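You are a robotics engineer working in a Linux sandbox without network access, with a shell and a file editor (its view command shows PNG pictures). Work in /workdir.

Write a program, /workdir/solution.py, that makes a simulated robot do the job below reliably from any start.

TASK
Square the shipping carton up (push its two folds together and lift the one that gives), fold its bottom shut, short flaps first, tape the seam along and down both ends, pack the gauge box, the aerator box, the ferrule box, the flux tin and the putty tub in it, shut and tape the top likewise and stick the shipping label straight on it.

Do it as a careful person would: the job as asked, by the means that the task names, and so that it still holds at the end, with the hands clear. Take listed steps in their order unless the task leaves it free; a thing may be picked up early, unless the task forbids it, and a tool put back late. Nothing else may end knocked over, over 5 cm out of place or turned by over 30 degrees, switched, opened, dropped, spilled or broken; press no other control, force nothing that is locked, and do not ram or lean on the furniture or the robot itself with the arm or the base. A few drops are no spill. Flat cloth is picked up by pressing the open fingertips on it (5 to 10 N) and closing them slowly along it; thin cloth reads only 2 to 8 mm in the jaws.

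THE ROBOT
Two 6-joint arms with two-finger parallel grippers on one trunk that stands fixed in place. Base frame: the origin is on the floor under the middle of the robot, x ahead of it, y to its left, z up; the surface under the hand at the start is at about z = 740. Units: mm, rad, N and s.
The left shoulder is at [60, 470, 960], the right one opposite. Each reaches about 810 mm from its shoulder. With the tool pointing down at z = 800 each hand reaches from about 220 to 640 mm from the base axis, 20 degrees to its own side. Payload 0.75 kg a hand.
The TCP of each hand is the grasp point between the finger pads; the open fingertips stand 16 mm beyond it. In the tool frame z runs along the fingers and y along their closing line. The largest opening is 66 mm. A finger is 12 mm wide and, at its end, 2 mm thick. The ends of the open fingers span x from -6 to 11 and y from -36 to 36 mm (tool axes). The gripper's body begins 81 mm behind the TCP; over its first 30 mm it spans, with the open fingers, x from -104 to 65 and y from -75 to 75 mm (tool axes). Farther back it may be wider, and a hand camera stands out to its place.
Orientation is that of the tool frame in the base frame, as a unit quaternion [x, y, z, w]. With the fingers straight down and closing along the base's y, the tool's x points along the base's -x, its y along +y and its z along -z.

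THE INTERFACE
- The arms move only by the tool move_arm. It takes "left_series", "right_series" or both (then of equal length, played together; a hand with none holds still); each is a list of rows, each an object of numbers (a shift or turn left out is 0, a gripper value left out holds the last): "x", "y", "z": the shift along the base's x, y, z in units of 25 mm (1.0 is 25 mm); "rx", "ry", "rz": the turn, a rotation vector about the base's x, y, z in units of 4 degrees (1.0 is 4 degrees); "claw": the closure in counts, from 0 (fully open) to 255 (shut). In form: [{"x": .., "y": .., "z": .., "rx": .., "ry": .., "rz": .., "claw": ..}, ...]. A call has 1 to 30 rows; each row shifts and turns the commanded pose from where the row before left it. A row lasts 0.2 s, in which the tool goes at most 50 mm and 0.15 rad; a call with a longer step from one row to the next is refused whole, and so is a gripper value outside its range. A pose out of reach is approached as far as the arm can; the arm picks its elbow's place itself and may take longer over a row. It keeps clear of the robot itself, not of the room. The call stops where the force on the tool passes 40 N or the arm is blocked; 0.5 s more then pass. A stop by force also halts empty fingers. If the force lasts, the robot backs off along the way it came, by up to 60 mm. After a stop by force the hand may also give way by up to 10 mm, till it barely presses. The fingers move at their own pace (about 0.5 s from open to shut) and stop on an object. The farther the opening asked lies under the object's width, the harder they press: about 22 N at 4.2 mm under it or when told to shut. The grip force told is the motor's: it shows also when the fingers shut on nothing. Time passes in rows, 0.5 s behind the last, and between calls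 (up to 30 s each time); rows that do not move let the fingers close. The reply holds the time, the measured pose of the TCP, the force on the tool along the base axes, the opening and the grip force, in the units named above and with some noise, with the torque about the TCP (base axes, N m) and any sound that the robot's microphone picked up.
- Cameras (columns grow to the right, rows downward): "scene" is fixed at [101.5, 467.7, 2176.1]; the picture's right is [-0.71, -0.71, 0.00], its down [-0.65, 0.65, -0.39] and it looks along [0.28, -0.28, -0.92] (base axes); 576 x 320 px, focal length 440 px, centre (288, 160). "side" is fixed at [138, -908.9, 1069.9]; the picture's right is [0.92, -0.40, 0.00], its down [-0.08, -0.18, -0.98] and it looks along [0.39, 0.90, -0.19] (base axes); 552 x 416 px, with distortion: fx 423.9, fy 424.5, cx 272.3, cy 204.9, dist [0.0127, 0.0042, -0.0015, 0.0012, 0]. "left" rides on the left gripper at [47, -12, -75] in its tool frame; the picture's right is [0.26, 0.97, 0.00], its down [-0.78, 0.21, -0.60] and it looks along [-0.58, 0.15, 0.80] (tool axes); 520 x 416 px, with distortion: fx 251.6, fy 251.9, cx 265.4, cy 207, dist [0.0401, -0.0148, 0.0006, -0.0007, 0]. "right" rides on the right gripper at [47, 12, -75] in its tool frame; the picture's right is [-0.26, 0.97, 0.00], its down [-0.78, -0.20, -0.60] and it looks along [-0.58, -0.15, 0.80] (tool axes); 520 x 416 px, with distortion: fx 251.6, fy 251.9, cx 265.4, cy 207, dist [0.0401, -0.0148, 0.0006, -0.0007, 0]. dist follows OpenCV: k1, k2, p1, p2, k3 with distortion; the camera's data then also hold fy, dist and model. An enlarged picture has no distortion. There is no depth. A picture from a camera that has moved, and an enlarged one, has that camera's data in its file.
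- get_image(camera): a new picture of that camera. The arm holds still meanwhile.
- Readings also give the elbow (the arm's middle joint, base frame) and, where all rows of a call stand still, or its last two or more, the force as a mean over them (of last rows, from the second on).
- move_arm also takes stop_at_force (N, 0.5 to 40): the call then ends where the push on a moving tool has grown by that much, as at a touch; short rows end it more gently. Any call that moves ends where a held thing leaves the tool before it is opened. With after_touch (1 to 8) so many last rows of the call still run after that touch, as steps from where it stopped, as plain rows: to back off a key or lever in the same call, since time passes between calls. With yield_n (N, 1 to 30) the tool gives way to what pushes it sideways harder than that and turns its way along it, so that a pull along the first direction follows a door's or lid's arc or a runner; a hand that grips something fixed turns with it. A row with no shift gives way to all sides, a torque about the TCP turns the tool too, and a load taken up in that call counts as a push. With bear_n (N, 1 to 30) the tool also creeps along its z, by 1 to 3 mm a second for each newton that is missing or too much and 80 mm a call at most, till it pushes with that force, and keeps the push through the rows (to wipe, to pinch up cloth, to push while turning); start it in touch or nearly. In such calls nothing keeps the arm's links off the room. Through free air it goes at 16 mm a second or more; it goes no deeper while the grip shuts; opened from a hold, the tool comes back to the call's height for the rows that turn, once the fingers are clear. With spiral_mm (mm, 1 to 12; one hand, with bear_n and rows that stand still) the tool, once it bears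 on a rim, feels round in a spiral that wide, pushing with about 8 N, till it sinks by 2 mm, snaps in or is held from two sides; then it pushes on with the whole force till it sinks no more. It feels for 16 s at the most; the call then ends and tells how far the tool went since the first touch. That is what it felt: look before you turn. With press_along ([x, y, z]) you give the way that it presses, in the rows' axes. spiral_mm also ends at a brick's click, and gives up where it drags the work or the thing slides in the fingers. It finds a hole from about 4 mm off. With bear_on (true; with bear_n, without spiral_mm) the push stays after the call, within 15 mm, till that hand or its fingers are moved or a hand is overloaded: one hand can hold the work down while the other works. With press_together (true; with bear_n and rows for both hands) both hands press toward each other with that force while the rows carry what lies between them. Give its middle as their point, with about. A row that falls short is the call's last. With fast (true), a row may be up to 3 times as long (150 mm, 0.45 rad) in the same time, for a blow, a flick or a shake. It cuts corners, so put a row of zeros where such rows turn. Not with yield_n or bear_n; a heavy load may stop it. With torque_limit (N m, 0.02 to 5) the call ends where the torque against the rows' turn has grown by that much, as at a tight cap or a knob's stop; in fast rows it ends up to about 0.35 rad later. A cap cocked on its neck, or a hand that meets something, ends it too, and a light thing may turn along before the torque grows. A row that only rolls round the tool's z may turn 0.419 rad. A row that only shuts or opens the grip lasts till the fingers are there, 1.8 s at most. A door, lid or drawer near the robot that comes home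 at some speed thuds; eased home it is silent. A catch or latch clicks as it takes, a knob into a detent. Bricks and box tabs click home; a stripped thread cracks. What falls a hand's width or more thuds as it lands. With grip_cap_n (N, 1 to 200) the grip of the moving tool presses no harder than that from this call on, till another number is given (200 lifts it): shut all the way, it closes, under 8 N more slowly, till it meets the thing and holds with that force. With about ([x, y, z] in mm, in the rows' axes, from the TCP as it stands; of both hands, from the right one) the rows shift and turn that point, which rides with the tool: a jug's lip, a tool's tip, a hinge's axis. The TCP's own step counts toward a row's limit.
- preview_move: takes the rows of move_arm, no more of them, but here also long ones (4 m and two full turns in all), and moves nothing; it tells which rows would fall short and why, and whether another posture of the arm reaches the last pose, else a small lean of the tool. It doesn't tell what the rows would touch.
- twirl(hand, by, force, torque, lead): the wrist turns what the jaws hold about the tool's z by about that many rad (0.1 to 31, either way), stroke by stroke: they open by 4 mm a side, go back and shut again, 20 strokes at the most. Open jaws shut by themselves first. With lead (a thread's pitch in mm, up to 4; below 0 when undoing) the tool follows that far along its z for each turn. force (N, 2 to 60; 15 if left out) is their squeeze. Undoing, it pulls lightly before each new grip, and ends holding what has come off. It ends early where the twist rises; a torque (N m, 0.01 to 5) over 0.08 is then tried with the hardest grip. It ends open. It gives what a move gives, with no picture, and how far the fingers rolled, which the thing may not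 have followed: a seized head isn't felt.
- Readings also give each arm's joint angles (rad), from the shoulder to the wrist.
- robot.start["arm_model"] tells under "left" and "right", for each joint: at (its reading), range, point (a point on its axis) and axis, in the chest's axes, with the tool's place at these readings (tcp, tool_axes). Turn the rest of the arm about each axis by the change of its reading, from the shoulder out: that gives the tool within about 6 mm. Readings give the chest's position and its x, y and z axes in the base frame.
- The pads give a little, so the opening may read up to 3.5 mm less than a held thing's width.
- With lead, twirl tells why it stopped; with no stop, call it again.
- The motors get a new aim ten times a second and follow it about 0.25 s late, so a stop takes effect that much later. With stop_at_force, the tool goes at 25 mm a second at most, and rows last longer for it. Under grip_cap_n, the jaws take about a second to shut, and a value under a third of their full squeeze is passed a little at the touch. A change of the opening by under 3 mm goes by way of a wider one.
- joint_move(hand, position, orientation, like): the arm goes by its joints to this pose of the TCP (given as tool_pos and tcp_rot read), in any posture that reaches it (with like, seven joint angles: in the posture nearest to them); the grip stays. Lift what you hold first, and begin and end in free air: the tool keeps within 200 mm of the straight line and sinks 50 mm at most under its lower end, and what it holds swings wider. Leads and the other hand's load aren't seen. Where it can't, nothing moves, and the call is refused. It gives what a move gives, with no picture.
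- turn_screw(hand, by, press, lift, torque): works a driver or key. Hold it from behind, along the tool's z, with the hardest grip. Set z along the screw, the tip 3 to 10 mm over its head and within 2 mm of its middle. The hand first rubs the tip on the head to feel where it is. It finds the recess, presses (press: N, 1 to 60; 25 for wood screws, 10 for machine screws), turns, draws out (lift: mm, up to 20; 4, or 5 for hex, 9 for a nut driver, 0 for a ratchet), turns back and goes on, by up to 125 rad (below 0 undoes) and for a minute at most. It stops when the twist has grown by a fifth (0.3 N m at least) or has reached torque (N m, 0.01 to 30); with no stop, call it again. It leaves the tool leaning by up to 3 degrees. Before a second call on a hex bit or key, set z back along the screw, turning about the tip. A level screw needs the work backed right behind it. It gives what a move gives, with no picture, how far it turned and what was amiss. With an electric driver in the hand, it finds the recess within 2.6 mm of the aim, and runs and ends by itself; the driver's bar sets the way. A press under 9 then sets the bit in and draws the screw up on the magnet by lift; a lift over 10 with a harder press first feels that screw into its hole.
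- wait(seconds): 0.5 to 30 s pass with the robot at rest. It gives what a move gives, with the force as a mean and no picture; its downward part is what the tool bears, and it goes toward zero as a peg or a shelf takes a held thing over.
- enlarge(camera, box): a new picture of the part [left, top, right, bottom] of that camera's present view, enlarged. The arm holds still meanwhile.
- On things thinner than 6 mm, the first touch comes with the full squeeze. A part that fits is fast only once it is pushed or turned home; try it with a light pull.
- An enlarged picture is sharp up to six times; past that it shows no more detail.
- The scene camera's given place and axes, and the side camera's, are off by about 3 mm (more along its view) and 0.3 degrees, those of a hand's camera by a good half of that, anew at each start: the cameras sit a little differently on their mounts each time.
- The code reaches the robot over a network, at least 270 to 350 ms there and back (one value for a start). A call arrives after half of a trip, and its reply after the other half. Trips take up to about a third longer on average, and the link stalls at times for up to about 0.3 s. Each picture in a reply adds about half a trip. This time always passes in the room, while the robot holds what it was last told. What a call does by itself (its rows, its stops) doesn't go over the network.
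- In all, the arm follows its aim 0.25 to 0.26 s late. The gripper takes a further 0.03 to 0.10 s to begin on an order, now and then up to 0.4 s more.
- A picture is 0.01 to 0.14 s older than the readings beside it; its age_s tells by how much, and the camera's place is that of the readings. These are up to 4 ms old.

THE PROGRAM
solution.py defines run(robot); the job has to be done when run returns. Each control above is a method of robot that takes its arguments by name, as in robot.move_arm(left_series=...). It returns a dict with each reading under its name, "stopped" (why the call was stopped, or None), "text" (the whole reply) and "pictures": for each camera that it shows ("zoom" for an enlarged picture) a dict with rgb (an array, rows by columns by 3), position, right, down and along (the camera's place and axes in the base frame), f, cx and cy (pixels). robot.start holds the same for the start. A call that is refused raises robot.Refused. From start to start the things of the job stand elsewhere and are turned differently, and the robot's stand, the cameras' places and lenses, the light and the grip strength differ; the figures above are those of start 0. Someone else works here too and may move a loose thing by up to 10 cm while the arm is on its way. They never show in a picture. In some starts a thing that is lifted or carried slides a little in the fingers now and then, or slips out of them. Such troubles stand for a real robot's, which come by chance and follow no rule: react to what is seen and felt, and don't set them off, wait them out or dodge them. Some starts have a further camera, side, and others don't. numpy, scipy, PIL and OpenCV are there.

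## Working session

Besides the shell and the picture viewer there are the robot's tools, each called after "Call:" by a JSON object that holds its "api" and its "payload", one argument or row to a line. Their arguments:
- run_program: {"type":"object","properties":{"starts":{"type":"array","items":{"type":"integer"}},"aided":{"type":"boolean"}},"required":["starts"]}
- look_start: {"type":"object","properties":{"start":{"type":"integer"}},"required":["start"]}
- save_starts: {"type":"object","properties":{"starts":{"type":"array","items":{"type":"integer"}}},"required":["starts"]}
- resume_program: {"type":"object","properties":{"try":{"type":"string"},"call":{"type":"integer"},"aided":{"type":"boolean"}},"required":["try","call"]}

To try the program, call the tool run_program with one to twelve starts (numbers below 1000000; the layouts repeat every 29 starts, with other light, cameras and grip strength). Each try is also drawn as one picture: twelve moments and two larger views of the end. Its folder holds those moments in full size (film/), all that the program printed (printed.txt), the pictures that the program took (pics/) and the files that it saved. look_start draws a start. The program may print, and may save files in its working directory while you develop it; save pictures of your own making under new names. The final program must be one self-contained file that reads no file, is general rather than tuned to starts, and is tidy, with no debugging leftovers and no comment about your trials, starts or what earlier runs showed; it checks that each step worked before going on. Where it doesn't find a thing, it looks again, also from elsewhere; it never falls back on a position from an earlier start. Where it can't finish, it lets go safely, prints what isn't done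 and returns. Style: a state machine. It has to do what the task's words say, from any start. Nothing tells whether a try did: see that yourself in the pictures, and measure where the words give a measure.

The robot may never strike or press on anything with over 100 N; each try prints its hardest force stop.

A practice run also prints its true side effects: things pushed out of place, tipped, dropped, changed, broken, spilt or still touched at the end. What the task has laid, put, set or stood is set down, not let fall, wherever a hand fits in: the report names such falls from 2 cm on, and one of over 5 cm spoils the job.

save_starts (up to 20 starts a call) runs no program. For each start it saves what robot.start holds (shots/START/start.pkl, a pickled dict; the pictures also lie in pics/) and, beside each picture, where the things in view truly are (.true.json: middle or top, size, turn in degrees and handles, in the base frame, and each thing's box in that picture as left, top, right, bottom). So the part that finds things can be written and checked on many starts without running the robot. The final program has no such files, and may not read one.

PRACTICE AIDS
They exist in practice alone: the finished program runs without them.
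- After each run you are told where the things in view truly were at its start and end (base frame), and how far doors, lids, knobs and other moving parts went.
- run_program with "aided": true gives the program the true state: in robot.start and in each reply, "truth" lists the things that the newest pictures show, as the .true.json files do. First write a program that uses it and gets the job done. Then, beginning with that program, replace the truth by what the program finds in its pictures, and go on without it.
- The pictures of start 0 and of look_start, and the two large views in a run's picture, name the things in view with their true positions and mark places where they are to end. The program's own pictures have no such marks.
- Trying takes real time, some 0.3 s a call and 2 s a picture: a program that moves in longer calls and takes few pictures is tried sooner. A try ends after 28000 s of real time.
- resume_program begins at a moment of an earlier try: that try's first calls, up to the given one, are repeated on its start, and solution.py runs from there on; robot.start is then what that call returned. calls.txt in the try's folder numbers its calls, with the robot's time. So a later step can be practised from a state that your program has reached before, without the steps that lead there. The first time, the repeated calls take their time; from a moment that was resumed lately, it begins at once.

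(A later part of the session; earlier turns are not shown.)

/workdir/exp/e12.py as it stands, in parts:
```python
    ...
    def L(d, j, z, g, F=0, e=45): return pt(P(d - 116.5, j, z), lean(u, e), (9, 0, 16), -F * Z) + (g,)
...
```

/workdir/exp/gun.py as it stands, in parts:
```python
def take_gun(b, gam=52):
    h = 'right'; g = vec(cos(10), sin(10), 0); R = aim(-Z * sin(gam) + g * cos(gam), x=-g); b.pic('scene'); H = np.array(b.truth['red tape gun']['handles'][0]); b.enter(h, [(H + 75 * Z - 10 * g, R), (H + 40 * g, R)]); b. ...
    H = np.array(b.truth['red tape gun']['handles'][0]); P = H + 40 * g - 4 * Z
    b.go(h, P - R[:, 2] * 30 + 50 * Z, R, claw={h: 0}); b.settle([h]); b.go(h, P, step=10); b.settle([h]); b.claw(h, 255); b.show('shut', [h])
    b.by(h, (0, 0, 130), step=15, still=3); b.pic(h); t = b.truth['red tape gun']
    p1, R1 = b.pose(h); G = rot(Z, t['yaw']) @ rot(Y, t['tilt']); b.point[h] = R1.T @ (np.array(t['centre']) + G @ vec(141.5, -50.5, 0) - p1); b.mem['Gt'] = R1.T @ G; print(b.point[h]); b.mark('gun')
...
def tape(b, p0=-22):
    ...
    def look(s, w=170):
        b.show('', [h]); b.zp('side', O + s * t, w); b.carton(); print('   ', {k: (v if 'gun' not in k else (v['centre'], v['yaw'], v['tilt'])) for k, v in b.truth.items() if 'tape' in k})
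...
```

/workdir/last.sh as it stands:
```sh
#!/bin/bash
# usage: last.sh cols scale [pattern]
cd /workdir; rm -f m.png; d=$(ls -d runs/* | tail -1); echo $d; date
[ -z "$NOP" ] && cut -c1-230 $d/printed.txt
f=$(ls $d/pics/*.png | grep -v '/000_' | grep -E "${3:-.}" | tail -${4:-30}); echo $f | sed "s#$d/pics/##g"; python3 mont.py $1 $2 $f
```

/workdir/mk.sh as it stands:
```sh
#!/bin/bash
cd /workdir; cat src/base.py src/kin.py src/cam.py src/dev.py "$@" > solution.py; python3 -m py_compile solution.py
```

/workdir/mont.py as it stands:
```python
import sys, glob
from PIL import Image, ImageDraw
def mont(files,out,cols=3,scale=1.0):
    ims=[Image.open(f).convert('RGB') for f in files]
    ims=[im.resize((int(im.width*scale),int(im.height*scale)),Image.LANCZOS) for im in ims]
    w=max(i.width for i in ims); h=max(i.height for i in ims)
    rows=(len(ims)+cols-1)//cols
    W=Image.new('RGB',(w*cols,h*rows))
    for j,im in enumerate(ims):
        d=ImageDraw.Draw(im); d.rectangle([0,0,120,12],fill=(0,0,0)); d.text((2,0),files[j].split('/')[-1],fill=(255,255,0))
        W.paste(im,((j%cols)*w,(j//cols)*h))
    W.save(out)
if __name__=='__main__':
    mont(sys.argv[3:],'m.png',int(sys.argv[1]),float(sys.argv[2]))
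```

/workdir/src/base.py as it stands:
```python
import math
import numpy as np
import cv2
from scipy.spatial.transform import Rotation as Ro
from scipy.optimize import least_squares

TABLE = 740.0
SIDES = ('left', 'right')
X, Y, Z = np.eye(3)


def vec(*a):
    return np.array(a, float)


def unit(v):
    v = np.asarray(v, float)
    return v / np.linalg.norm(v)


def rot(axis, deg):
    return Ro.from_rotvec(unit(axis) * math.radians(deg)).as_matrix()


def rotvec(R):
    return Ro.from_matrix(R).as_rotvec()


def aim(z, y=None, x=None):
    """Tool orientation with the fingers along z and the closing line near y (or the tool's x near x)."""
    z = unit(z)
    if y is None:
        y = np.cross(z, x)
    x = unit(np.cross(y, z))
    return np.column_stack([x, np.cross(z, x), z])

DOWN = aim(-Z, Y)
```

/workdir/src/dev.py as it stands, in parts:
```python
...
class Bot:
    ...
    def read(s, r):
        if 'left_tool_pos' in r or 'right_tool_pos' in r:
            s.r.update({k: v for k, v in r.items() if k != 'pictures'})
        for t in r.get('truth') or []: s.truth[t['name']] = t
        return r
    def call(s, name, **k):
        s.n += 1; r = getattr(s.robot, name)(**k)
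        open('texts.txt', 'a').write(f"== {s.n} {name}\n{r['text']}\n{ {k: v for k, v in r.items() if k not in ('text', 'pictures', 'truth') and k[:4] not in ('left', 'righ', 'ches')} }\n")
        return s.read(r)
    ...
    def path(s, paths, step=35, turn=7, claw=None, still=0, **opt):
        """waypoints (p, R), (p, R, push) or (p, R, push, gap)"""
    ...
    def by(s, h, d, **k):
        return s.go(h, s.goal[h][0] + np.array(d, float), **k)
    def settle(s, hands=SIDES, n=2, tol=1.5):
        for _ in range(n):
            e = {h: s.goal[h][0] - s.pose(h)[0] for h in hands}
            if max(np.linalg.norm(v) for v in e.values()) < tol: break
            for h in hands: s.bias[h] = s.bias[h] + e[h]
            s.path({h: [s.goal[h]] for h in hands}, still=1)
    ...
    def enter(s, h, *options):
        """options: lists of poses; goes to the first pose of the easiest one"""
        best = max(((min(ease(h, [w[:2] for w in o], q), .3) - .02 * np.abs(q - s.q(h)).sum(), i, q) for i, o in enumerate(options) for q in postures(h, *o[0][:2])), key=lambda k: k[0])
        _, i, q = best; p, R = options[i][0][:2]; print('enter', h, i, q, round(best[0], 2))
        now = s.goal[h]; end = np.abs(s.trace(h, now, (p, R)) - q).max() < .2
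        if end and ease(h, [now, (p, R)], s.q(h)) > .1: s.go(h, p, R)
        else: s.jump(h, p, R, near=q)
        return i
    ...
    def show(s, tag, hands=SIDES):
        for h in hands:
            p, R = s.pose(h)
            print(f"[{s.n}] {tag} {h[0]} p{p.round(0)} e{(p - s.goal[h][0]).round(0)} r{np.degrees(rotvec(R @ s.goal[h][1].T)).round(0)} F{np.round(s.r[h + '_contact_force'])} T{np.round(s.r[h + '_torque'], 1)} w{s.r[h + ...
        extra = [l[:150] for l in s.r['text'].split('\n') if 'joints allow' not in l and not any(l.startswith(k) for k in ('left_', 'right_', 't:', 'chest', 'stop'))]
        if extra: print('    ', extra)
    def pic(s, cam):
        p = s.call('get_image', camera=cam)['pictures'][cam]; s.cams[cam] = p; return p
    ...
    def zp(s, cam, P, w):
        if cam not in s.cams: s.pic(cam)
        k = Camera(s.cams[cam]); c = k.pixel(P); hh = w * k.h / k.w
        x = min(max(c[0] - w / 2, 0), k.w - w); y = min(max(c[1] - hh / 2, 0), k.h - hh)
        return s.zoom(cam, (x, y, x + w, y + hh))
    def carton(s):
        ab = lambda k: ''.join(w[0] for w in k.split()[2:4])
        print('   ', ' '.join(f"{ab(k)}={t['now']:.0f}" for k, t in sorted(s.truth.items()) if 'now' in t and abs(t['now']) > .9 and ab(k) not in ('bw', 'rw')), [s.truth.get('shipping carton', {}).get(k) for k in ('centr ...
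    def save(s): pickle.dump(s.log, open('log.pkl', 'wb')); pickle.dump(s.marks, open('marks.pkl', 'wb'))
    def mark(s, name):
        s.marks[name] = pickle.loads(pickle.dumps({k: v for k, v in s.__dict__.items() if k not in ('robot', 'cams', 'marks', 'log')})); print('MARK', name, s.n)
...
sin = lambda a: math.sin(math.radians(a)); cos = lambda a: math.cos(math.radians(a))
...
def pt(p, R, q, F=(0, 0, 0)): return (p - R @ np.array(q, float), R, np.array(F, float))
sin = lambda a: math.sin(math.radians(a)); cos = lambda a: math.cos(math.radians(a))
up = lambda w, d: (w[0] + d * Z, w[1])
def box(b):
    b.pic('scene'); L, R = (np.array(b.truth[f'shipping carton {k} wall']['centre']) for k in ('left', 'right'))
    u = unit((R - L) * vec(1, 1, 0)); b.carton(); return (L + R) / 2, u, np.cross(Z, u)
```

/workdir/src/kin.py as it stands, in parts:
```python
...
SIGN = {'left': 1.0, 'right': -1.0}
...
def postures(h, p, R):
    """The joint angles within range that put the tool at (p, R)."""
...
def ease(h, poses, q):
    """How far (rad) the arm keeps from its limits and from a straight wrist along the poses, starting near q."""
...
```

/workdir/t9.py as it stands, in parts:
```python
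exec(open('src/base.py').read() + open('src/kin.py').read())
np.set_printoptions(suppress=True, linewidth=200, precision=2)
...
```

View /workdir/m.png

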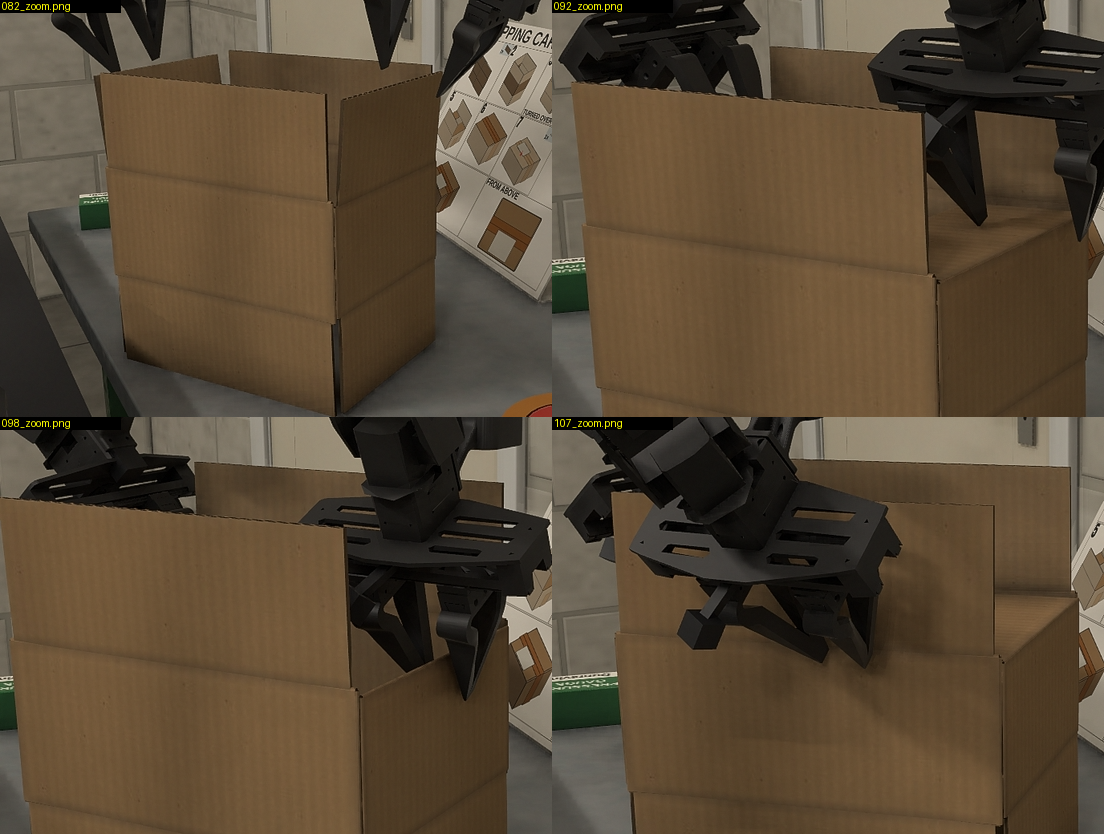

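```bash
cd /workdir
cat > exp/e13.py <<'EOF'
def ang(b, name): return b.truth[f'shipping carton {name} flap']['now']
def lean(d, e): return aim(d * cos(e) - Z * sin(e), x=-(d * sin(e) + Z * cos(e)))
class Top:
    def __init__(s, b):
        s.C, s.u, s.v = box(b); s.O = s.C + 50.5 * Z
    def P(s, i, j, z): return s.O + i * s.u + j * s.v + z * Z
def squeeze(b, gap, sg=-1):
    k = Top(b); u, v = k.u, k.v
    def Rs(d, z, g=66): return pt(k.P(sg * (116.5 - d + g / 2), 33, z), lean(v, 65), (2, 0, 16)) + (g,)
    b.path({'right': [Rs(35, 125), Rs(35, 40)]}); b.settle(['right']); b.path({'right': [Rs(35, -33)]}, step=10, still=1)
    b.path({'right': [Rs(gap - 2, -33, gap)]}, step=3, still=2); b.show('squeeze', ['right']); b.call('wait', seconds=12); b.pic('scene'); b.carton()
    b.path({'right': [Rs(35, -33), Rs(35, 20), Rs(35, 125)]}, step=15)
def longs(b, end='bottom'):
    k = Top(b); u, v = k.u, k.v; look = lambda: (b.zp('side', k.O, 200), b.carton())
    def at(h, a, r=60, F=0, out=0):
        i = -SIGN[h] * v; n = Z * sin(a) - i * cos(a); p = k.O - 83 * i + r * (Z * cos(a) + i * sin(a)) + (2 + out) * n
        if h == 'left': return pt(p - 45 * u + n * 8 * cos(a), lean(u, 45), (9 * sin(a), 0, 16), -F * n) + (0,)
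        return pt(p - 55 * u, lean(v, 45), (6 * sin(a), 0, 16), -F * n) + (40,)
    b.path({h: [up(at(h, 0, out=20), 65), at(h, 0, out=20), at(h, 0, out=8)] for h in SIDES}); b.settle()
    b.path({h: [at(h, 0, F=2), at(h, 15, F=5), at(h, 30, F=6)] for h in SIDES}, step=8, still=3); b.show('long30'); look()
    if min(ang(b, 'front ' + end), ang(b, 'back ' + end)) < 20 and not DRY:
        b.path({h: [at(h, 0, out=20), up(at(h, 0, out=20), 65)] for h in SIDES}, step=15); b.by('left', -150 * u); return False
    b.path({h: [at(h, a, r, F) for a, r, F in ((45, 60, 6), (60, 60, 6), (75, 58, 7), (90, 55, 9))] for h in SIDES}, step=8, still=1); b.show('long90'); look(); b.call('wait', seconds=12)
    b.path({h: [at(h, 70, F=3), at(h, 45), at(h, 35), up(at(h, 35), 50)] for h in SIDES}, step=12); b.by('right', -120 * v + 30 * Z); b.mark('long')
    k = Top(b); L = lambda z, F=0: pt(k.P(-85, 0, z), lean(u, 45), (9, 0, 16), -F * Z) + (66,)
    b.path({'left': [L(100), L(70)]}); b.settle(['left']); b.path({'left': [L(30, 4), L(3.5, 14)]}, step=8, still=1); b.show('hold', ['left']); look(); b.mark('hold')
    return min(ang(b, 'front ' + end), ang(b, 'back ' + end)) > 84
def run(robot):
    global RESUME
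    RESUME = ('020_start15', 'shorts') if not DRY else None; b = Bot(robot)
    try:
        k = Top(b)
        if DRY: b.enter('left', [(k.P(-100, 38, 30), lean(k.u, 45))]); b.enter('right', [(k.P(100, 38, 130), lean(k.v, 65))])
        b.path({'left': [(k.P(-125, 38, 40), lean(k.u, 45)), (k.P(-230, 110, 110), lean(k.u, 45))]})
        for gap in (40, 34, 29, 24, 20):
            squeeze(b, gap)
            if longs(b): take_gun(b, 52); tape(b, -25); break
            if 'long' in b.marks: break
    finally: b.save()
DRY = False
EOF
./mk.sh exp/gun.py exp/e13.py; BOX=390,-140,876 YAW=-58 python3 dry.py 15 | uniq
```

```text
enter left 0 [ 1.02  0.41  1.56 -0.02  0.4   0.03] 0.24
enter right 0 [ 0.57  0.17  1.43 -0.01  1.11  0.01] 0.24
MARK long 21
MARK hold 26
enter right 0 [-0.16 -0.12  2.77 -0.99 -0.25  0.7 ] 0.06
[-149.4   -34.19  119.83]
MARK gun 38
enter right 0 [ 0.52 -0.2   1.82  2.72 -0.62 -0.03] 0.12
    {'red tape gun': ([444, -441, 899], 10, 0)}
MARK half 50
    {'red tape gun': ([444, -441, 899], 10, 0)}
```

Call:
{"api": "resume_program", "payload": {
  "try": "020_start15",
  "call": 78,
  "aided": true
}}

```text
start 15: the program crashed; ended at 401 s after 93 calls; force stops 0; side effects: sold carton back bottom is still touched; sold carton front bottom is still touched; sold gun is still touched; picture: runs/021_start15/film.png
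truly, at the start (base frame, mm): shipping carton middle [488.0, -7.0, 742.0], turned -87.0 degrees; gauge box middle [335.0, 358.0, 758.0], turned 168.0 degrees; shipping carton inside top [443.0, -10.0, 828.0], turned -87.0 degrees; aerator box middle [601.0, 275.0, 755.0], turned -17.0 degrees; ferrule box middle [498.0, 234.0, 754.0], turned 122.0 degrees; flux tin middle [503.0, 367.0, 752.0], turned -37.0 degrees; putty tub middle [379.0, 246.0, 759.0], turned 8.0 degrees; shipping label middle [698.0, -391.0, 815.0], turned -83.0 degrees; shipping carton front bottom flap middle [394.0, -12.0, 742.0], turned to 0.0 degrees (shut 90.0, open 0.0); shipping carton left bottom flap middle [396.0, 23.0, 749.0], turned to 0.0 degrees (shut 90.0, open 0.0); shipping carton back bottom flap middle [402.0, -182.0, 752.0], turned to 0.0 degrees (shut 90.0, open 0.0); shipping carton left wall middle [486.0, 28.0, 749.0], turned to 2.0 degrees (shut 90.0, open 0.0); shipping carton right bottom flap middle [408.0, -217.0, 745.0], turned to -0.0 degrees (shut 90.0, open 0.0); shipping carton back wall middle [496.0, -177.0, 752.0], turned to 178.0 degrees (shut 90.0, open 0.0); shipping carton right wall middle [498.0, -212.0, 745.0], turned to 2.0 degrees (shut 90.0, open 0.0); shipping carton left top flap middle [576.0, 32.0, 749.0], turned to 0.0 degrees (shut 90.0, open 0.0)
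truly, at the end (base frame, mm): shipping carton middle [359.0, -167.0, 876.0], turned -27.0 degrees; gauge box middle [335.0, 358.0, 758.0], turned 168.0 degrees; shipping carton inside top [398.0, -89.0, 921.0], turned -27.0 degrees; aerator box middle [601.0, 275.0, 755.0], turned -17.0 degrees; ferrule box middle [498.0, 180.0, 754.0], turned 124.0 degrees; flux tin middle [503.0, 367.0, 752.0], turned -37.0 degrees; putty tub middle [379.0, 246.0, 759.0], turned 8.0 degrees; shipping label middle [698.0, -391.0, 815.0], turned -83.0 degrees; shipping carton left bottom flap middle [328.0, -55.0, 923.0], turned to 90.0 degrees (shut 90.0, open 0.0); shipping carton left wall middle [290.0, -35.0, 876.0], turned to 89.2 degrees (shut 90.0, open 0.0); red tape gun middle [445.0, -481.0, 893.0], turned 10.0 degrees; shipping carton back bottom flap middle [419.0, -51.0, 927.0], turned to 89.8 degrees (shut 90.0, open 0.0); shipping carton front bottom flap middle [378.0, -128.0, 927.0], turned to 90.3 degrees (shut 90.0, open 0.0); shipping carton back wall middle [439.0, -13.0, 876.0], turned to 90.8 degrees (shut 90.0, open 0.0); shipping carton left top flap middle [290.0, -35.0, 786.0], turned to -0.2 degrees (shut 90.0, open 0.0); shipping carton right bottom flap middle [469.0, -125.0, 923.0], turned to 90.0 degrees (shut 90.0, open 0.0)
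truly, parts that move: shipping carton front bottom flap turns from 90 (shut) to 0 (open) degrees: 0 at the start, -4.4 to 90.3 on the way, 90.3 at the end; shipping carton left bottom flap turns from 90 (shut) to 0 (open) degrees: 0 at the start, -5.8 to 143.7 on the way, 90 at the end; shipping carton back bottom flap turns from 90 (shut) to 0 (open) degrees: 0 at the start, -8.1 to 90.3 on the way, 89.8 at the end; shipping carton left wall turns from 90 (shut) to 0 (open) degrees: 2 at the start, 2 to 89.6 on the way, 89.2 at the end; shipping carton right bottom flap turns from 90 (shut) to 0 (open) degrees: -0 at the start, -4.9 to 150.2 on the way, 90 at the end; shipping carton back wall turns from 90 (shut) to 0 (open) degrees: 178 at the start, 90.4 to 178 on the way, 90.8 at the end; shipping carton right wall turns from 90 (shut) to 0 (open) degrees: 2 at the start, 2 to 89.5 on the way, 89.3 at the end; shipping carton left top flap turns from 90 (shut) to 0 (open) degrees: 0 at the start, -0.3 to 0 on the way, -0.2 at the end
e[-5.  0. -7.] r[ 1.  0. -0.] F[-2. 16.  1.] T[-0.1 -0.1 -0.1] w0.2
[146] long30 r p[ 321. -126.  994.] e[ 1. -3.  1.] r[-0.  0. -0.] F[ -7. -11.  -1.] T[0.  0.1 0.1] w40.5
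    bb=36 fb=29 lb=88 lw=89 rb=88 [[361.0, -165.0, 876.0], -26.0, 90]
[148] long90 l p[356. -46. 946.] e[-10.  -3.   0.] r[ 0. -0. -1.] F[-1. -5. 16.] T[0.1 0.  0.1] w0.2
[148] long90 r p[ 334. -102.  943.] e[-0. -4. -1.] r[-0.  0.  0.] F[ 1. -1.  9.] T[ 0.1 -0.1  0.1] w40.9
    bb=90 fb=90 ft=2 lb=90 lw=90 rb=90 [[360.0, -169.0, 876.0], -27.0, 90]
MARK long 152
    bb=53 fb=53 ft=2 lb=88 lw=89 rb=88 [[360.0, -166.0, 876.0], -27.0, 90]
[157] hold l p[321. -44. 946.] e[ 2.  4. -1.] r[ 1. -0. -0.] F[ 3. -6. 21.] T[-0.3  0.2 -0.1] w64.5
    bb=90 fb=90 ft=2 lb=90 lw=89 rb=90 [[359.0, -167.0, 876.0], -27.0, 90]
MARK hold 158
enter right 0 [-0.39 -0.08  2.72 -1.35 -0.35  0.88] 0.11
[167] shut r p[ 395. -509.  764.] e[-3. -0. -1.] r[0. 1. 0.] F[2. 1. 2.] T[-0.1  0.1 -0.1] w21.8
[-159.4   -33.86  119.33]
MARK gun 169
    bb=90 fb=90 ft=2 lb=90 lw=89 rb=90 [[359.0, -167.0, 876.0], -27.0, 90]
enter right 0 [ 0.49  0.2   1.32 -2.77 -0.69 -1.  ] -1.12
Traceback (most recent call last):
  File "solution.py", line 393, in run
    if longs(b): take_gun(b, 52); tape(b, -25); break
                                  ~~~~^^^^^^^^
  File "solution.py", line 346, in tape
    b.enter(h, [P(-220, 20, p0), P(-150, -50, p0), P(-134, 12, p0), P(-30, 12, -30), P(132, 5, -45), P(135, -55, -45), P(150, -55, -10)])
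    ~~~~~~~^^^^^^^^^^^^^^^^^^^^^^^^^^^^^^^^^^^^^^^^^^^^^^^^^^^^^^^^^^^^^^^^^^^^^^^^^^^^^^^^^^^^^^^^^^^^^^^^^^^^^^^^^^^^^^^^^^^^^^^^^^^^^^
  File "solution.py", line 284, in enter
    else: s.jump(h, p, R, near=q)
          ~~~~~~^^^^^^^^^^^^^^^^^
  File "solution.py", line 275, in jump
    r = s.call('joint_move', hand=h, position=pr.tolist(), orientation=Ro.from_matrix(Rr).as_quat().tolist(), like=np.insert(q, 2, 0).tolist())
  File "solution.py", line 193, in call
    s.n += 1; r = getattr(s.robot, name)(**k)
                  ~~~~~~~~~~~~~~~~~~~~~~^^^^^
Refused: it found no way there; nothing moved
```

```bash
cd /workdir; head -32 runs/021_start15/printed.txt | cut -c1-150; NOP=1 ./last.sh 3 0.75 'zoom|right'
```

```text
    bb=-1 bt=2 fb=-1 lb=114 lw=88 rb=92 [[313.0, -180.0, 877.0], -54.0, 90]
    bb=-1 bt=2 fb=-1 lb=68 lw=88 rb=92 [[312.0, -179.0, 876.0], -54.0, 90]
[86] squeeze r p[344. -30. 920.] e[-6.  4. 11.] r[-0. -1.  0.] F[ 3. 10.  0.] T[ 0.  -0.1 -0. ] w41.5
    bb=-1 fb=-1 lb=118 lw=88 rb=87 [[313.0, -181.0, 876.0], -53.0, 90]
    bb=-1 fb=-1 lb=68 lw=88 rb=87 [[309.0, -172.0, 876.0], -53.0, 90]
STOP stopped in row 10 (left hand): the arm was blocked (hand on something outside); the commanded pose is now the measured o
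[94] long30 l p[ 448.   -5. 1000.] e[0. 0. 0.] r[0. 0. 0.] F[-1.  4. -1.] T[-0.1 -0.  -0.2] w0.2
[94] long30 r p[ 284. -124.  976.] e[0. 0. 0.] r[0. 0. 0.] F[ 3.  4. -0.] T[0.1 0.  0.1] w40.1
    bb=9 fb=1 lb=68 lw=88 rb=87 [[358.0, -169.0, 876.0], -45.0, 88]
    bb=2 lb=68 lw=88 rb=87 [[352.0, -187.0, 876.0], -39.0, 90]
STOP stopped in row 7 (right hand): the held thing left the tool; the commanded pose is now the measured one
[104] squeeze r p[344. -30. 911.] e[0. 0. 0.] r[0. 0. 0.] F[-1. -3. -1.] T[-0.  -0.2  0. ] w35.6
    bb=1 lb=131 lw=88 rb=87 [[354.0, -183.0, 876.0], -38.0, 90]
    bb=1 lb=85 lw=88 rb=87 [[349.0, -180.0, 876.0], -37.0, 90]
[112] long30 l p[432.  -2. 991.] e[34. 30. -7.] r[ 3. -0.  3.] F[ 0. 30.  2.] T[-0.2  0.  -1.4] w0.2
[112] long30 r p[ 325. -138.  993.] e[ 3. -8. -0.] r[ 0. -0. -1.] F[-14. -24.  11.] T[0.  0.3 0.1] w39.7
    bb=25 bt=3 fb=9 ft=-8 lb=81 lw=89 rb=87 [[374.0, -168.0, 876.0], -38.0, 90]
    bb=10 fb=1 ft=2 lb=79 lw=88 rb=86 [[358.0, -182.0, 876.0], -33.0, 90]
STOP stopped in row 6 (right hand): the held thing left the tool; the commanded pose is now the measured one
[121] squeeze r p[331. -22. 910.] e[0. 0. 0.] r[0. 0. 0.] F[-1. -2.  0.] T[ 0.1 -0.1 -0. ] w32.9
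    bb=10 fb=1 ft=2 lb=138 lw=88 rb=86 [[359.0, -179.0, 876.0], -32.0, 90]
    bb=10 fb=1 ft=2 lb=82 lw=88 rb=86 [[355.0, -176.0, 876.0], -31.0, 90]
[129] long30 l p[400. -12. 999.] e[12. 12.  1.] r[ 1. -0.  1.] F[-2. 18.  4.] T[ 0.2  0.1 -0.3] w0.2
[129] long30 r p[ 324. -133.  997.] e[ 2. -4.  4.] r[ 1. -0. -0.] F[ -8. -13.   7.] T[-0.2 -0.  -0.1] w40.1
    bb=32 fb=18 ft=-5 lb=84 lw=89 rb=87 [[366.0, -165.0, 876.0], -32.0, 90]
    bb=14 fb=6 lb=82 lw=88 rb=87 [[357.0, -173.0, 876.0], -30.0, 90]
STOP stopped in row 5 (right hand): the held thing left the tool; the commanded pose is now the measured one
[138] squeeze r p[319. -20. 909.] e[0. 0. 0.] r[0. 0. 0.] F[-1. -2. -0.] T[ 0.1 -0.1 -0. ] w27.3
    bb=14 fb=6 lb=144 lw=88 rb=87 [[362.0, -171.0, 876.0], -28.0, 90]
    bb=14 fb=6 lb=88 lw=88 rb=87 [[357.0, -168.0, 876.0], -27.0, 90]
[146] long30 l p[374. -13. 990.] e[-5.  0. -7.] r[ 1.  0. -0.] F[-2. 16.  1.] T[-0.1 -0.1 -0.1] w0.2
[146] long30 r p[ 321. -126.  994.] e[ 1. -3.  1.] r[-0.  0. -0.] F[ -7. -11.  -1.] T[0.  0.1 0.1] w40.5
runs/021_start15
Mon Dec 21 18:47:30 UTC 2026
123_zoom.png 142_zoom.png 161_zoom.png 179_zoom.png 181_zoom.png 191_zoom.png 194_right.png 202_right.png
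```

View /workdir/m.png

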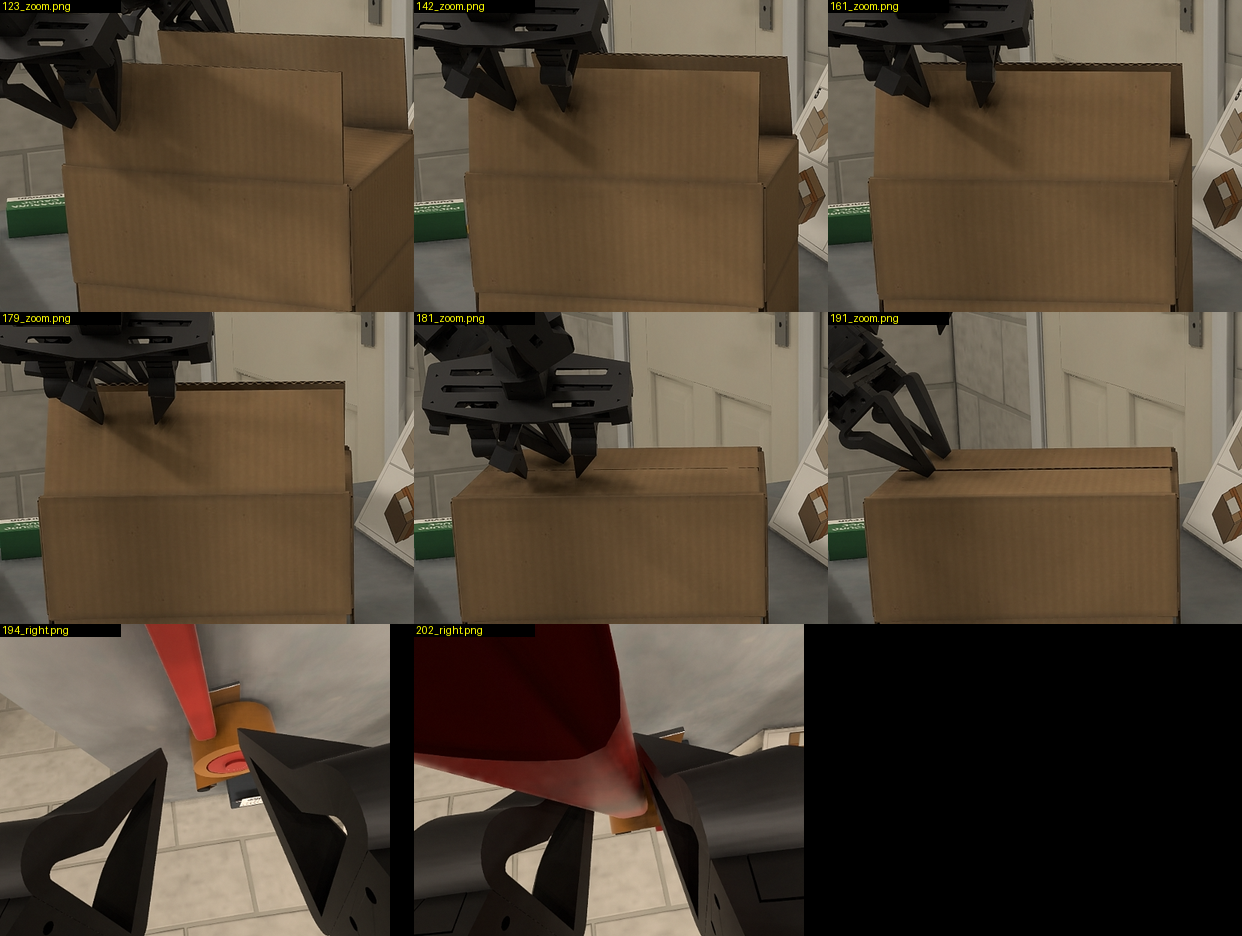

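```bash
cd /workdir
ls runs; ls pics | head -30; grep -l -i gun exp/*.py
```

```text
003_start0
004_start0
005_start18
006_start18
007_start18
008_start15
008_start18
008_start7
009_start15
009_start18
009_start7
010_start15
010_start18
011_start15
011_start18
011_start7
012_start15
012_start18
012_start7
013_start15
013_start18
014_start15
015_start15
016_start15
016_start18
016_start7
017_start15
018_start15
019_start15
020_start15
021_start15
exp/e10.py
exp/e11.py
exp/e12.py
exp/e13.py
exp/e4.py
exp/e5.py
exp/e6.py
exp/e9.py
exp/gun.py
```

```bash
cd /workdir; for r in 006_start18 007_start18 008_start18 009_start18; do echo $r $(ls runs/$r/pics/*.png | xargs -n1 basename | sed 's/.png//'); done; grep -n -i "gun" exp/e4.py exp/e5.py | cut -c1-220 | head -20
```

```text
006_start18
007_start18
008_start18
009_start18
exp/e4.py:15:def gun(b):
exp/e4.py:16:    h = 'right'; b.go(h, vec(330, -470, 1000), DOWN); b.pic('right'); t = b.truth['red tape gun']; print(t)
exp/e4.py:21:    b.by(h, (0, 0, 120), step=10, still=3); b.show('lifted', [h]); print(b.r['right_torque']); b.zp('side', H + 80 * g + 100 * Z, 300); print(b.truth['red tape gun'])
exp/e4.py:22:    b.call('wait', seconds=10); b.zp('side', H + 80 * g + 100 * Z, 300); print(b.truth['red tape gun']); b.pic('right')
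exp/e4.py:23:    b.go(h, vec(400, -400, 1000), rot(g, 90) @ R, turn=4, step=15, still=3); b.show('rolled', [h]); print(b.r['right_torque']); b.zp('side', vec(480, -400, 1000), 400); print(b.truth['red tape gun'])
exp/e4.py:24:    b.call('wait', seconds=10); b.zp('side', vec(480, -400, 1000), 400); print(b.truth['red tape gun']); b.pic('right')
exp/e4.py:28:    elif b.key == (475, 35): gun(b)
exp/e5.py:32:def gun(b):
exp/e5.py:34:    b.go(h, vec(330, -470, 1000), DOWN); b.pic('right'); t = b.truth['red tape gun']
exp/e5.py:38:    b.by(h, (0, 0, 120), step=10, still=3); b.pic('right'); t = b.truth['red tape gun']; print(t)
exp/e5.py:62:        else: gun(b)ls: cannot access 'runs/006_start18/pics/*.png': No such file or directory
basename: missing operand
Try 'basename --help' for more information.
ls: cannot access 'runs/007_start18/pics/*.png': No such file or directory
basename: missing operand
Try 'basename --help' for more information.
ls: cannot access 'runs/008_start18/pics/*.png': No such file or directory
basename: missing operand
Try 'basename --help' for more information.
ls: cannot access 'runs/009_start18/pics/*.png': No such file or directory
basename: missing operand
Try 'basename --help' for more information.
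```

```bash
cd /workdir; cat > t10.py <<'EOF'
exec(open('src/base.py').read() + open('src/kin.py').read())
import sys
np.set_printoptions(suppress=True, linewidth=200, precision=2)
sin = lambda a: math.sin(math.radians(a)); cos = lambda a: math.cos(math.radians(a))
def best(h, poses): return max([ease(h, poses, q) for q in postures(h, *poses[0])] + [-1])
def grip(gam, sg):
    R = aim(-Z * sin(gam) + X * cos(gam), x=sg * X); return R.T, R.T @ vec(195, -33.5, 0)
def path(O, t, gam, sg, prof):
    Gt, pt = grip(gam, sg); w = np.cross(Z, t); out = []
    for s, z, phi in prof:
        gu = rot(w, -phi) @ -Z; R = np.column_stack([gu, np.cross(w, gu), w]) @ Gt.T; out.append((O + s * t + z * Z - R @ pt, R))
    return out
prof = [(-160, -50, -15), (-134, -50, -15), (-134, 12, -15), (0, 12, -20), (132, 5, -45), (135, -55, -48), (150, -55, -15)]
if __name__ == '__main__':
  for gam, sg in ((42, -1), (52, -1), (65, -1), (45, 1), (52, 1), (65, 1)):
    print('gamma', gam, sg)
    for c in ((398, -89), (400, -140), (400, -20), (450, -89), (450, -160)):
        print(c, ' '.join(f"{yaw}:" + '/'.join(f"{best('right', path(vec(*c, z), -vec(cos(yaw), sin(yaw), 0), gam, sg, prof)):.2f}".replace('-1.00', '-') for z in (930, 848)) for yaw in (-75, -60, -45, -27, -10, 10, 30)))
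EOF
OMP_NUM_THREADS=1 python3 t10.py
```

```text
gamma 42 -1
(398, -89) -75:-/- -60:-/- -45:0.01/0.06 -27:-/- -10:-/- 10:-/- 30:-/-
(400, -140) -75:-/- -60:-/0.19 -45:-/- -27:-/- -10:-/- 10:-/- 30:-/0.19
(400, -20) -75:-/- -60:-/- -45:-/- -27:-/- -10:-/- 10:-/- 30:-/-
(450, -89) -75:-/- -60:-/- -45:-/- -27:-/- -10:-/- 10:-/- 30:-/-
(450, -160) -75:-/- -60:-/0.22 -45:-/- -27:-/- -10:-/- 10:-/- 30:-/-
gamma 52 -1
(398, -89) -75:-/- -60:-/- -45:-/- -27:-/- -10:-/- 10:-/- 30:-/-
(400, -140) -75:-/- -60:0.28/0.12 -45:-/- -27:-/- -10:-/- 10:-/- 30:-/0.23
(400, -20) -75:-/- -60:-/- -45:-/0.14 -27:-/- -10:-/- 10:-/- 30:-/-
(450, -89) -75:-/- -60:-/- -45:-/- -27:-/- -10:-/- 10:-/0.05 30:-/-
(450, -160) -75:-/- -60:0.09/0.06 -45:-/- -27:-/- -10:-/- 10:-/0.23 30:-/-
gamma 65 -1
(398, -89) -75:-/- -60:0.14/0.21 -45:-/- -27:-/- -10:-/- 10:0.16/0.18 30:-/-
(400, -140) -75:-/0.06 -60:0.01/0.08 -45:-/-0.04 -27:-/- -10:-/- 10:0.29/0.17 30:-/0.24
(400, -20) -75:-/- -60:-/- -45:-/- -27:-/-0.05 -10:-/- 10:-/0.05 30:-/-
(450, -89) -75:-/- -60:0.07/0.12 -45:-/- -27:-/- -10:-/- 10:-/0.23 30:-/-
(450, -160) -75:-/0.16 -60:-/- -45:-/-0.05 -27:-/- -10:-/- 10:0.28/0.23 30:-/-
gamma 45 1
(398, -89) -75:-/- -60:-/- -45:0.51/0.25 -27:0.59/0.35 -10:0.43/0.18 10:0.18/- 30:-/-
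(400, -140) -75:-/- -60:-/0.28 -45:0.49/0.22 -27:0.57/0.34 -10:0.42/0.14 10:0.21/- 30:-/0.20
(400, -20) -75:-/- -60:-/- -45:-/- -27:0.62/0.38 -10:0.42/0.23 10:-/- 30:-/-
(450, -89) -75:-/- -60:-/- -45:0.50/0.30 -27:0.56/0.33 -10:0.35/0.11 10:-/- 30:-/-
(450, -160) -75:-/- -60:0.26/0.25 -45:0.52/0.26 -27:0.50/0.24 -10:0.33/- 10:-/- 30:-/-
gamma 52 1
(398, -89) -75:-/- -60:-/- -45:0.32/0.06 -27:0.44/0.22 -10:0.24/- 10:-/0.01 30:-/-
(400, -140) -75:-/- -60:0.35/0.12 -45:0.32/0.05 -27:0.40/0.19 -10:0.24/- 10:-/- 30:-/0.23
(400, -20) -75:-/- -60:-/- -45:-/0.14 -27:0.46/0.24 -10:0.28/- 10:-/- 30:-/-
(450, -89) -75:-/- -60:-/- -45:0.36/0.11 -27:0.38/0.17 -10:0.17/- 10:-/0.07 30:-/-
(450, -160) -75:-/- -60:0.32/0.06 -45:0.36/0.13 -27:0.32/0.07 -10:0.15/- 10:-/0.23 30:-/-
gamma 65 1
(398, -89) -75:-/- -60:0.14/0.21 -45:-0.00/- -27:0.13/- -10:-/0.11 10:0.16/0.31 30:-/-
(400, -140) -75:-/0.06 -60:0.01/0.08 -45:0.11/-0.04 -27:0.10/- -10:-/0.15 10:0.29/0.17 30:-/0.24
(400, -20) -75:-/- -60:-/- -45:0.01/- -27:0.18/-0.05 -10:-/- 10:-/0.32 30:-/-
(450, -89) -75:-/- -60:0.07/0.12 -45:0.07/- -27:0.06/- -10:-/0.16 10:-/0.23 30:-/-
(450, -160) -75:-/0.16 -60:-/- -45:0.15/-0.05 -27:-/- -10:-/0.21 10:0.28/0.23 30:-/-
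```

```bash
cd /workdir; cat > t11.py <<'EOF'
exec(open('t10.py').read().split("if __name__")[0])
g = vec(cos(10), sin(10), 0); gam = 48
for gx, gy in ((444, -441), (444, -491), (494, -441), (494, -491)):
    R = aim(-Z * sin(gam) + g * cos(gam), x=g); P = vec(gx - 89, gy - 33, 765) + 40 * g
    print(gx, gy, [postures('right', P + d, R) for d in (0 * Z, 70 * Z, 140 * Z)])
for z in (930, 848):
    for p, R in path(vec(398, -89, z), -vec(cos(-27), sin(-27), 0), gam, 1, [(-220, 20, -15)] + prof): print(z, p.round(), R[:, 2], R[:, 0], postures('right', p, R))
EOF
python3 t11.py | sed 's/array//g'
```

```text
444 -441 [[([-0.1 ,  0.41,  2.63,  2.83,  0.64,  0.05])], [([-0.1 ,  0.06,  2.65,  2.56,  0.33,  0.35]), ([-0.1 ,  0.06,  2.65, -0.59, -0.33, -2.79])], [([-0.1 , -0.22,  2.58,  1.21,  0.19,  1.73]), ([-0.1 , -0.22,  2.58, -1.93, -0.19, -1.41])]]
444 -491 [[([-0.33,  0.41,  2.6 ,  2.55,  0.62,  0.11]), ([-0.33,  0.41,  2.6 , -0.59, -0.62, -3.03])], [([-0.33,  0.08,  2.61,  2.13,  0.4 ,  0.58]), ([-0.33,  0.08,  2.61, -1.01, -0.4 , -2.56])], [([-0.33, -0.19,  2.55,  1.24,  0.35,  1.53]), ([-0.33, -0.19,  2.55, -1.9 , -0.35, -1.62])]]
494 -441 [[([-0.08,  0.44,  2.46,  2.79,  0.51,  0.12]), ([-0.08,  0.44,  2.46, -0.35, -0.51, -3.02])], [([-0.08,  0.17,  2.47,  2.46,  0.27,  0.47]), ([-0.08,  0.17,  2.47, -0.68, -0.27, -2.67])], [([-0.08, -0.07,  2.41,  1.14,  0.19,  1.82]), ([-0.08, -0.07,  2.41, -2.  , -0.19, -1.32])]]
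494 -491 [[([-0.27,  0.45,  2.43,  2.51,  0.51,  0.23]), ([-0.27,  0.45,  2.43, -0.63, -0.51, -2.91])], [([-0.27,  0.18,  2.44,  2.07,  0.33,  0.71]), ([-0.27,  0.18,  2.44, -1.07, -0.33, -2.43])], [([-0.27, -0.04,  2.38,  1.2 ,  0.31,  1.62]), ([-0.27, -0.04,  2.38, -1.94, -0.31, -1.52])]]
930 [ 578. -181. 1147.] [ 0.49  0.58 -0.65] [-0.13 -0.68 -0.72] [([ 0.39,  0.35,  1.04,  0.43,  0.99, -0.92]), ([ 0.39,  0.35,  1.04, -2.71, -0.99,  2.22])]
930 [ 524. -153. 1077.] [ 0.49  0.58 -0.65] [-0.13 -0.68 -0.72] [([ 0.5 ,  0.2 ,  1.49,  0.46,  0.67, -0.96]), ([ 0.5 ,  0.2 ,  1.49, -2.68, -0.67,  2.18])]
930 [ 501. -142. 1077.] [ 0.49  0.58 -0.65] [-0.13 -0.68 -0.72] [([ 0.55,  0.16,  1.55,  0.41,  0.63, -0.9 ]), ([ 0.55,  0.16,  1.55, -2.73, -0.63,  2.25])]
930 [ 501. -142. 1139.] [ 0.49  0.58 -0.65] [-0.13 -0.68 -0.72] [([ 0.55,  0.15,  1.35,  0.33,  0.82, -0.78]), ([ 0.55,  0.15,  1.35, -2.81, -0.82,  2.36])]
930 [ 367.  -73. 1137.] [ 0.54  0.56 -0.63] [-0.08 -0.71 -0.7 ] [([ 0.96, -0.04,  1.61, -0.2 ,  0.7 , -0.2 ]), ([ 0.96, -0.04,  1.61,  2.94, -0.7 ,  2.94])]
930 [ 179.   23. 1097.] [ 0.76  0.45 -0.47] [ 0.16 -0.83 -0.53] [([ 1.65,  0.17,  1.58, -1.11,  1.09,  0.59]), ([ 1.65,  0.17,  1.58,  2.03, -1.09, -2.55])]
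930 [ 169.   28. 1030.] [ 0.78  0.44 -0.45] [ 0.19 -0.85 -0.5 ] [([ 1.69,  0.26,  1.7 , -1.24,  1.06,  0.8 ]), ([ 1.69,  0.26,  1.7 ,  1.9 , -1.06, -2.34])]
930 [ 248.  -13. 1072.] [ 0.49  0.58 -0.65] [-0.13 -0.68 -0.72] [([ 1.31, -0.01,  1.77, -0.58,  0.64,  0.44]), ([ 1.31, -0.01,  1.77,  2.56, -0.64, -2.71])]
848 [ 578. -181. 1065.] [ 0.49  0.58 -0.65] [-0.13 -0.68 -0.72] [([ 0.39,  0.34,  1.33,  0.55,  0.74, -1.09]), ([ 0.39,  0.34,  1.33, -2.59, -0.74,  2.05])]
848 [ 524. -153.  995.] [ 0.49  0.58 -0.65] [-0.13 -0.68 -0.72] [([ 0.5 ,  0.27,  1.67,  0.68,  0.46, -1.22]), ([ 0.5 ,  0.27,  1.67, -2.46, -0.46,  1.92])]
848 [ 501. -142.  995.] [ 0.49  0.58 -0.65] [-0.13 -0.68 -0.72] [([ 0.55,  0.23,  1.74,  0.64,  0.41, -1.15]), ([ 0.55,  0.23,  1.74, -2.5 , -0.41,  1.99])]
848 [ 501. -142. 1057.] [ 0.49  0.58 -0.65] [-0.13 -0.68 -0.72] [([ 0.55,  0.17,  1.6 ,  0.45,  0.58, -0.94]), ([ 0.55,  0.17,  1.6 , -2.69, -0.58,  2.2 ])]
848 [ 367.  -73. 1055.] [ 0.54  0.56 -0.63] [-0.08 -0.71 -0.7 ] [([ 0.96, -0.  ,  1.85, -0.3 ,  0.43, -0.08])]
848 [ 179.   23. 1015.] [ 0.76  0.45 -0.47] [ 0.16 -0.83 -0.53] [([ 1.65,  0.25,  1.75, -1.25,  0.99,  0.86]), ([ 1.65,  0.25,  1.75,  1.9 , -0.99, -2.28])]
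848 [169.  28. 948.] [ 0.78  0.44 -0.45] [ 0.19 -0.85 -0.5 ] [([ 1.69,  0.39,  1.8 , -1.38,  1.  ,  1.07]), ([ 1.69,  0.39,  1.8 ,  1.76, -1.  , -2.08])]
848 [248. -13. 990.] [ 0.49  0.58 -0.65] [-0.13 -0.68 -0.72] [([ 1.31,  0.08,  1.95, -0.88,  0.44,  0.79]), ([ 1.31,  0.08,  1.95,  2.26, -0.44, -2.35])]
```

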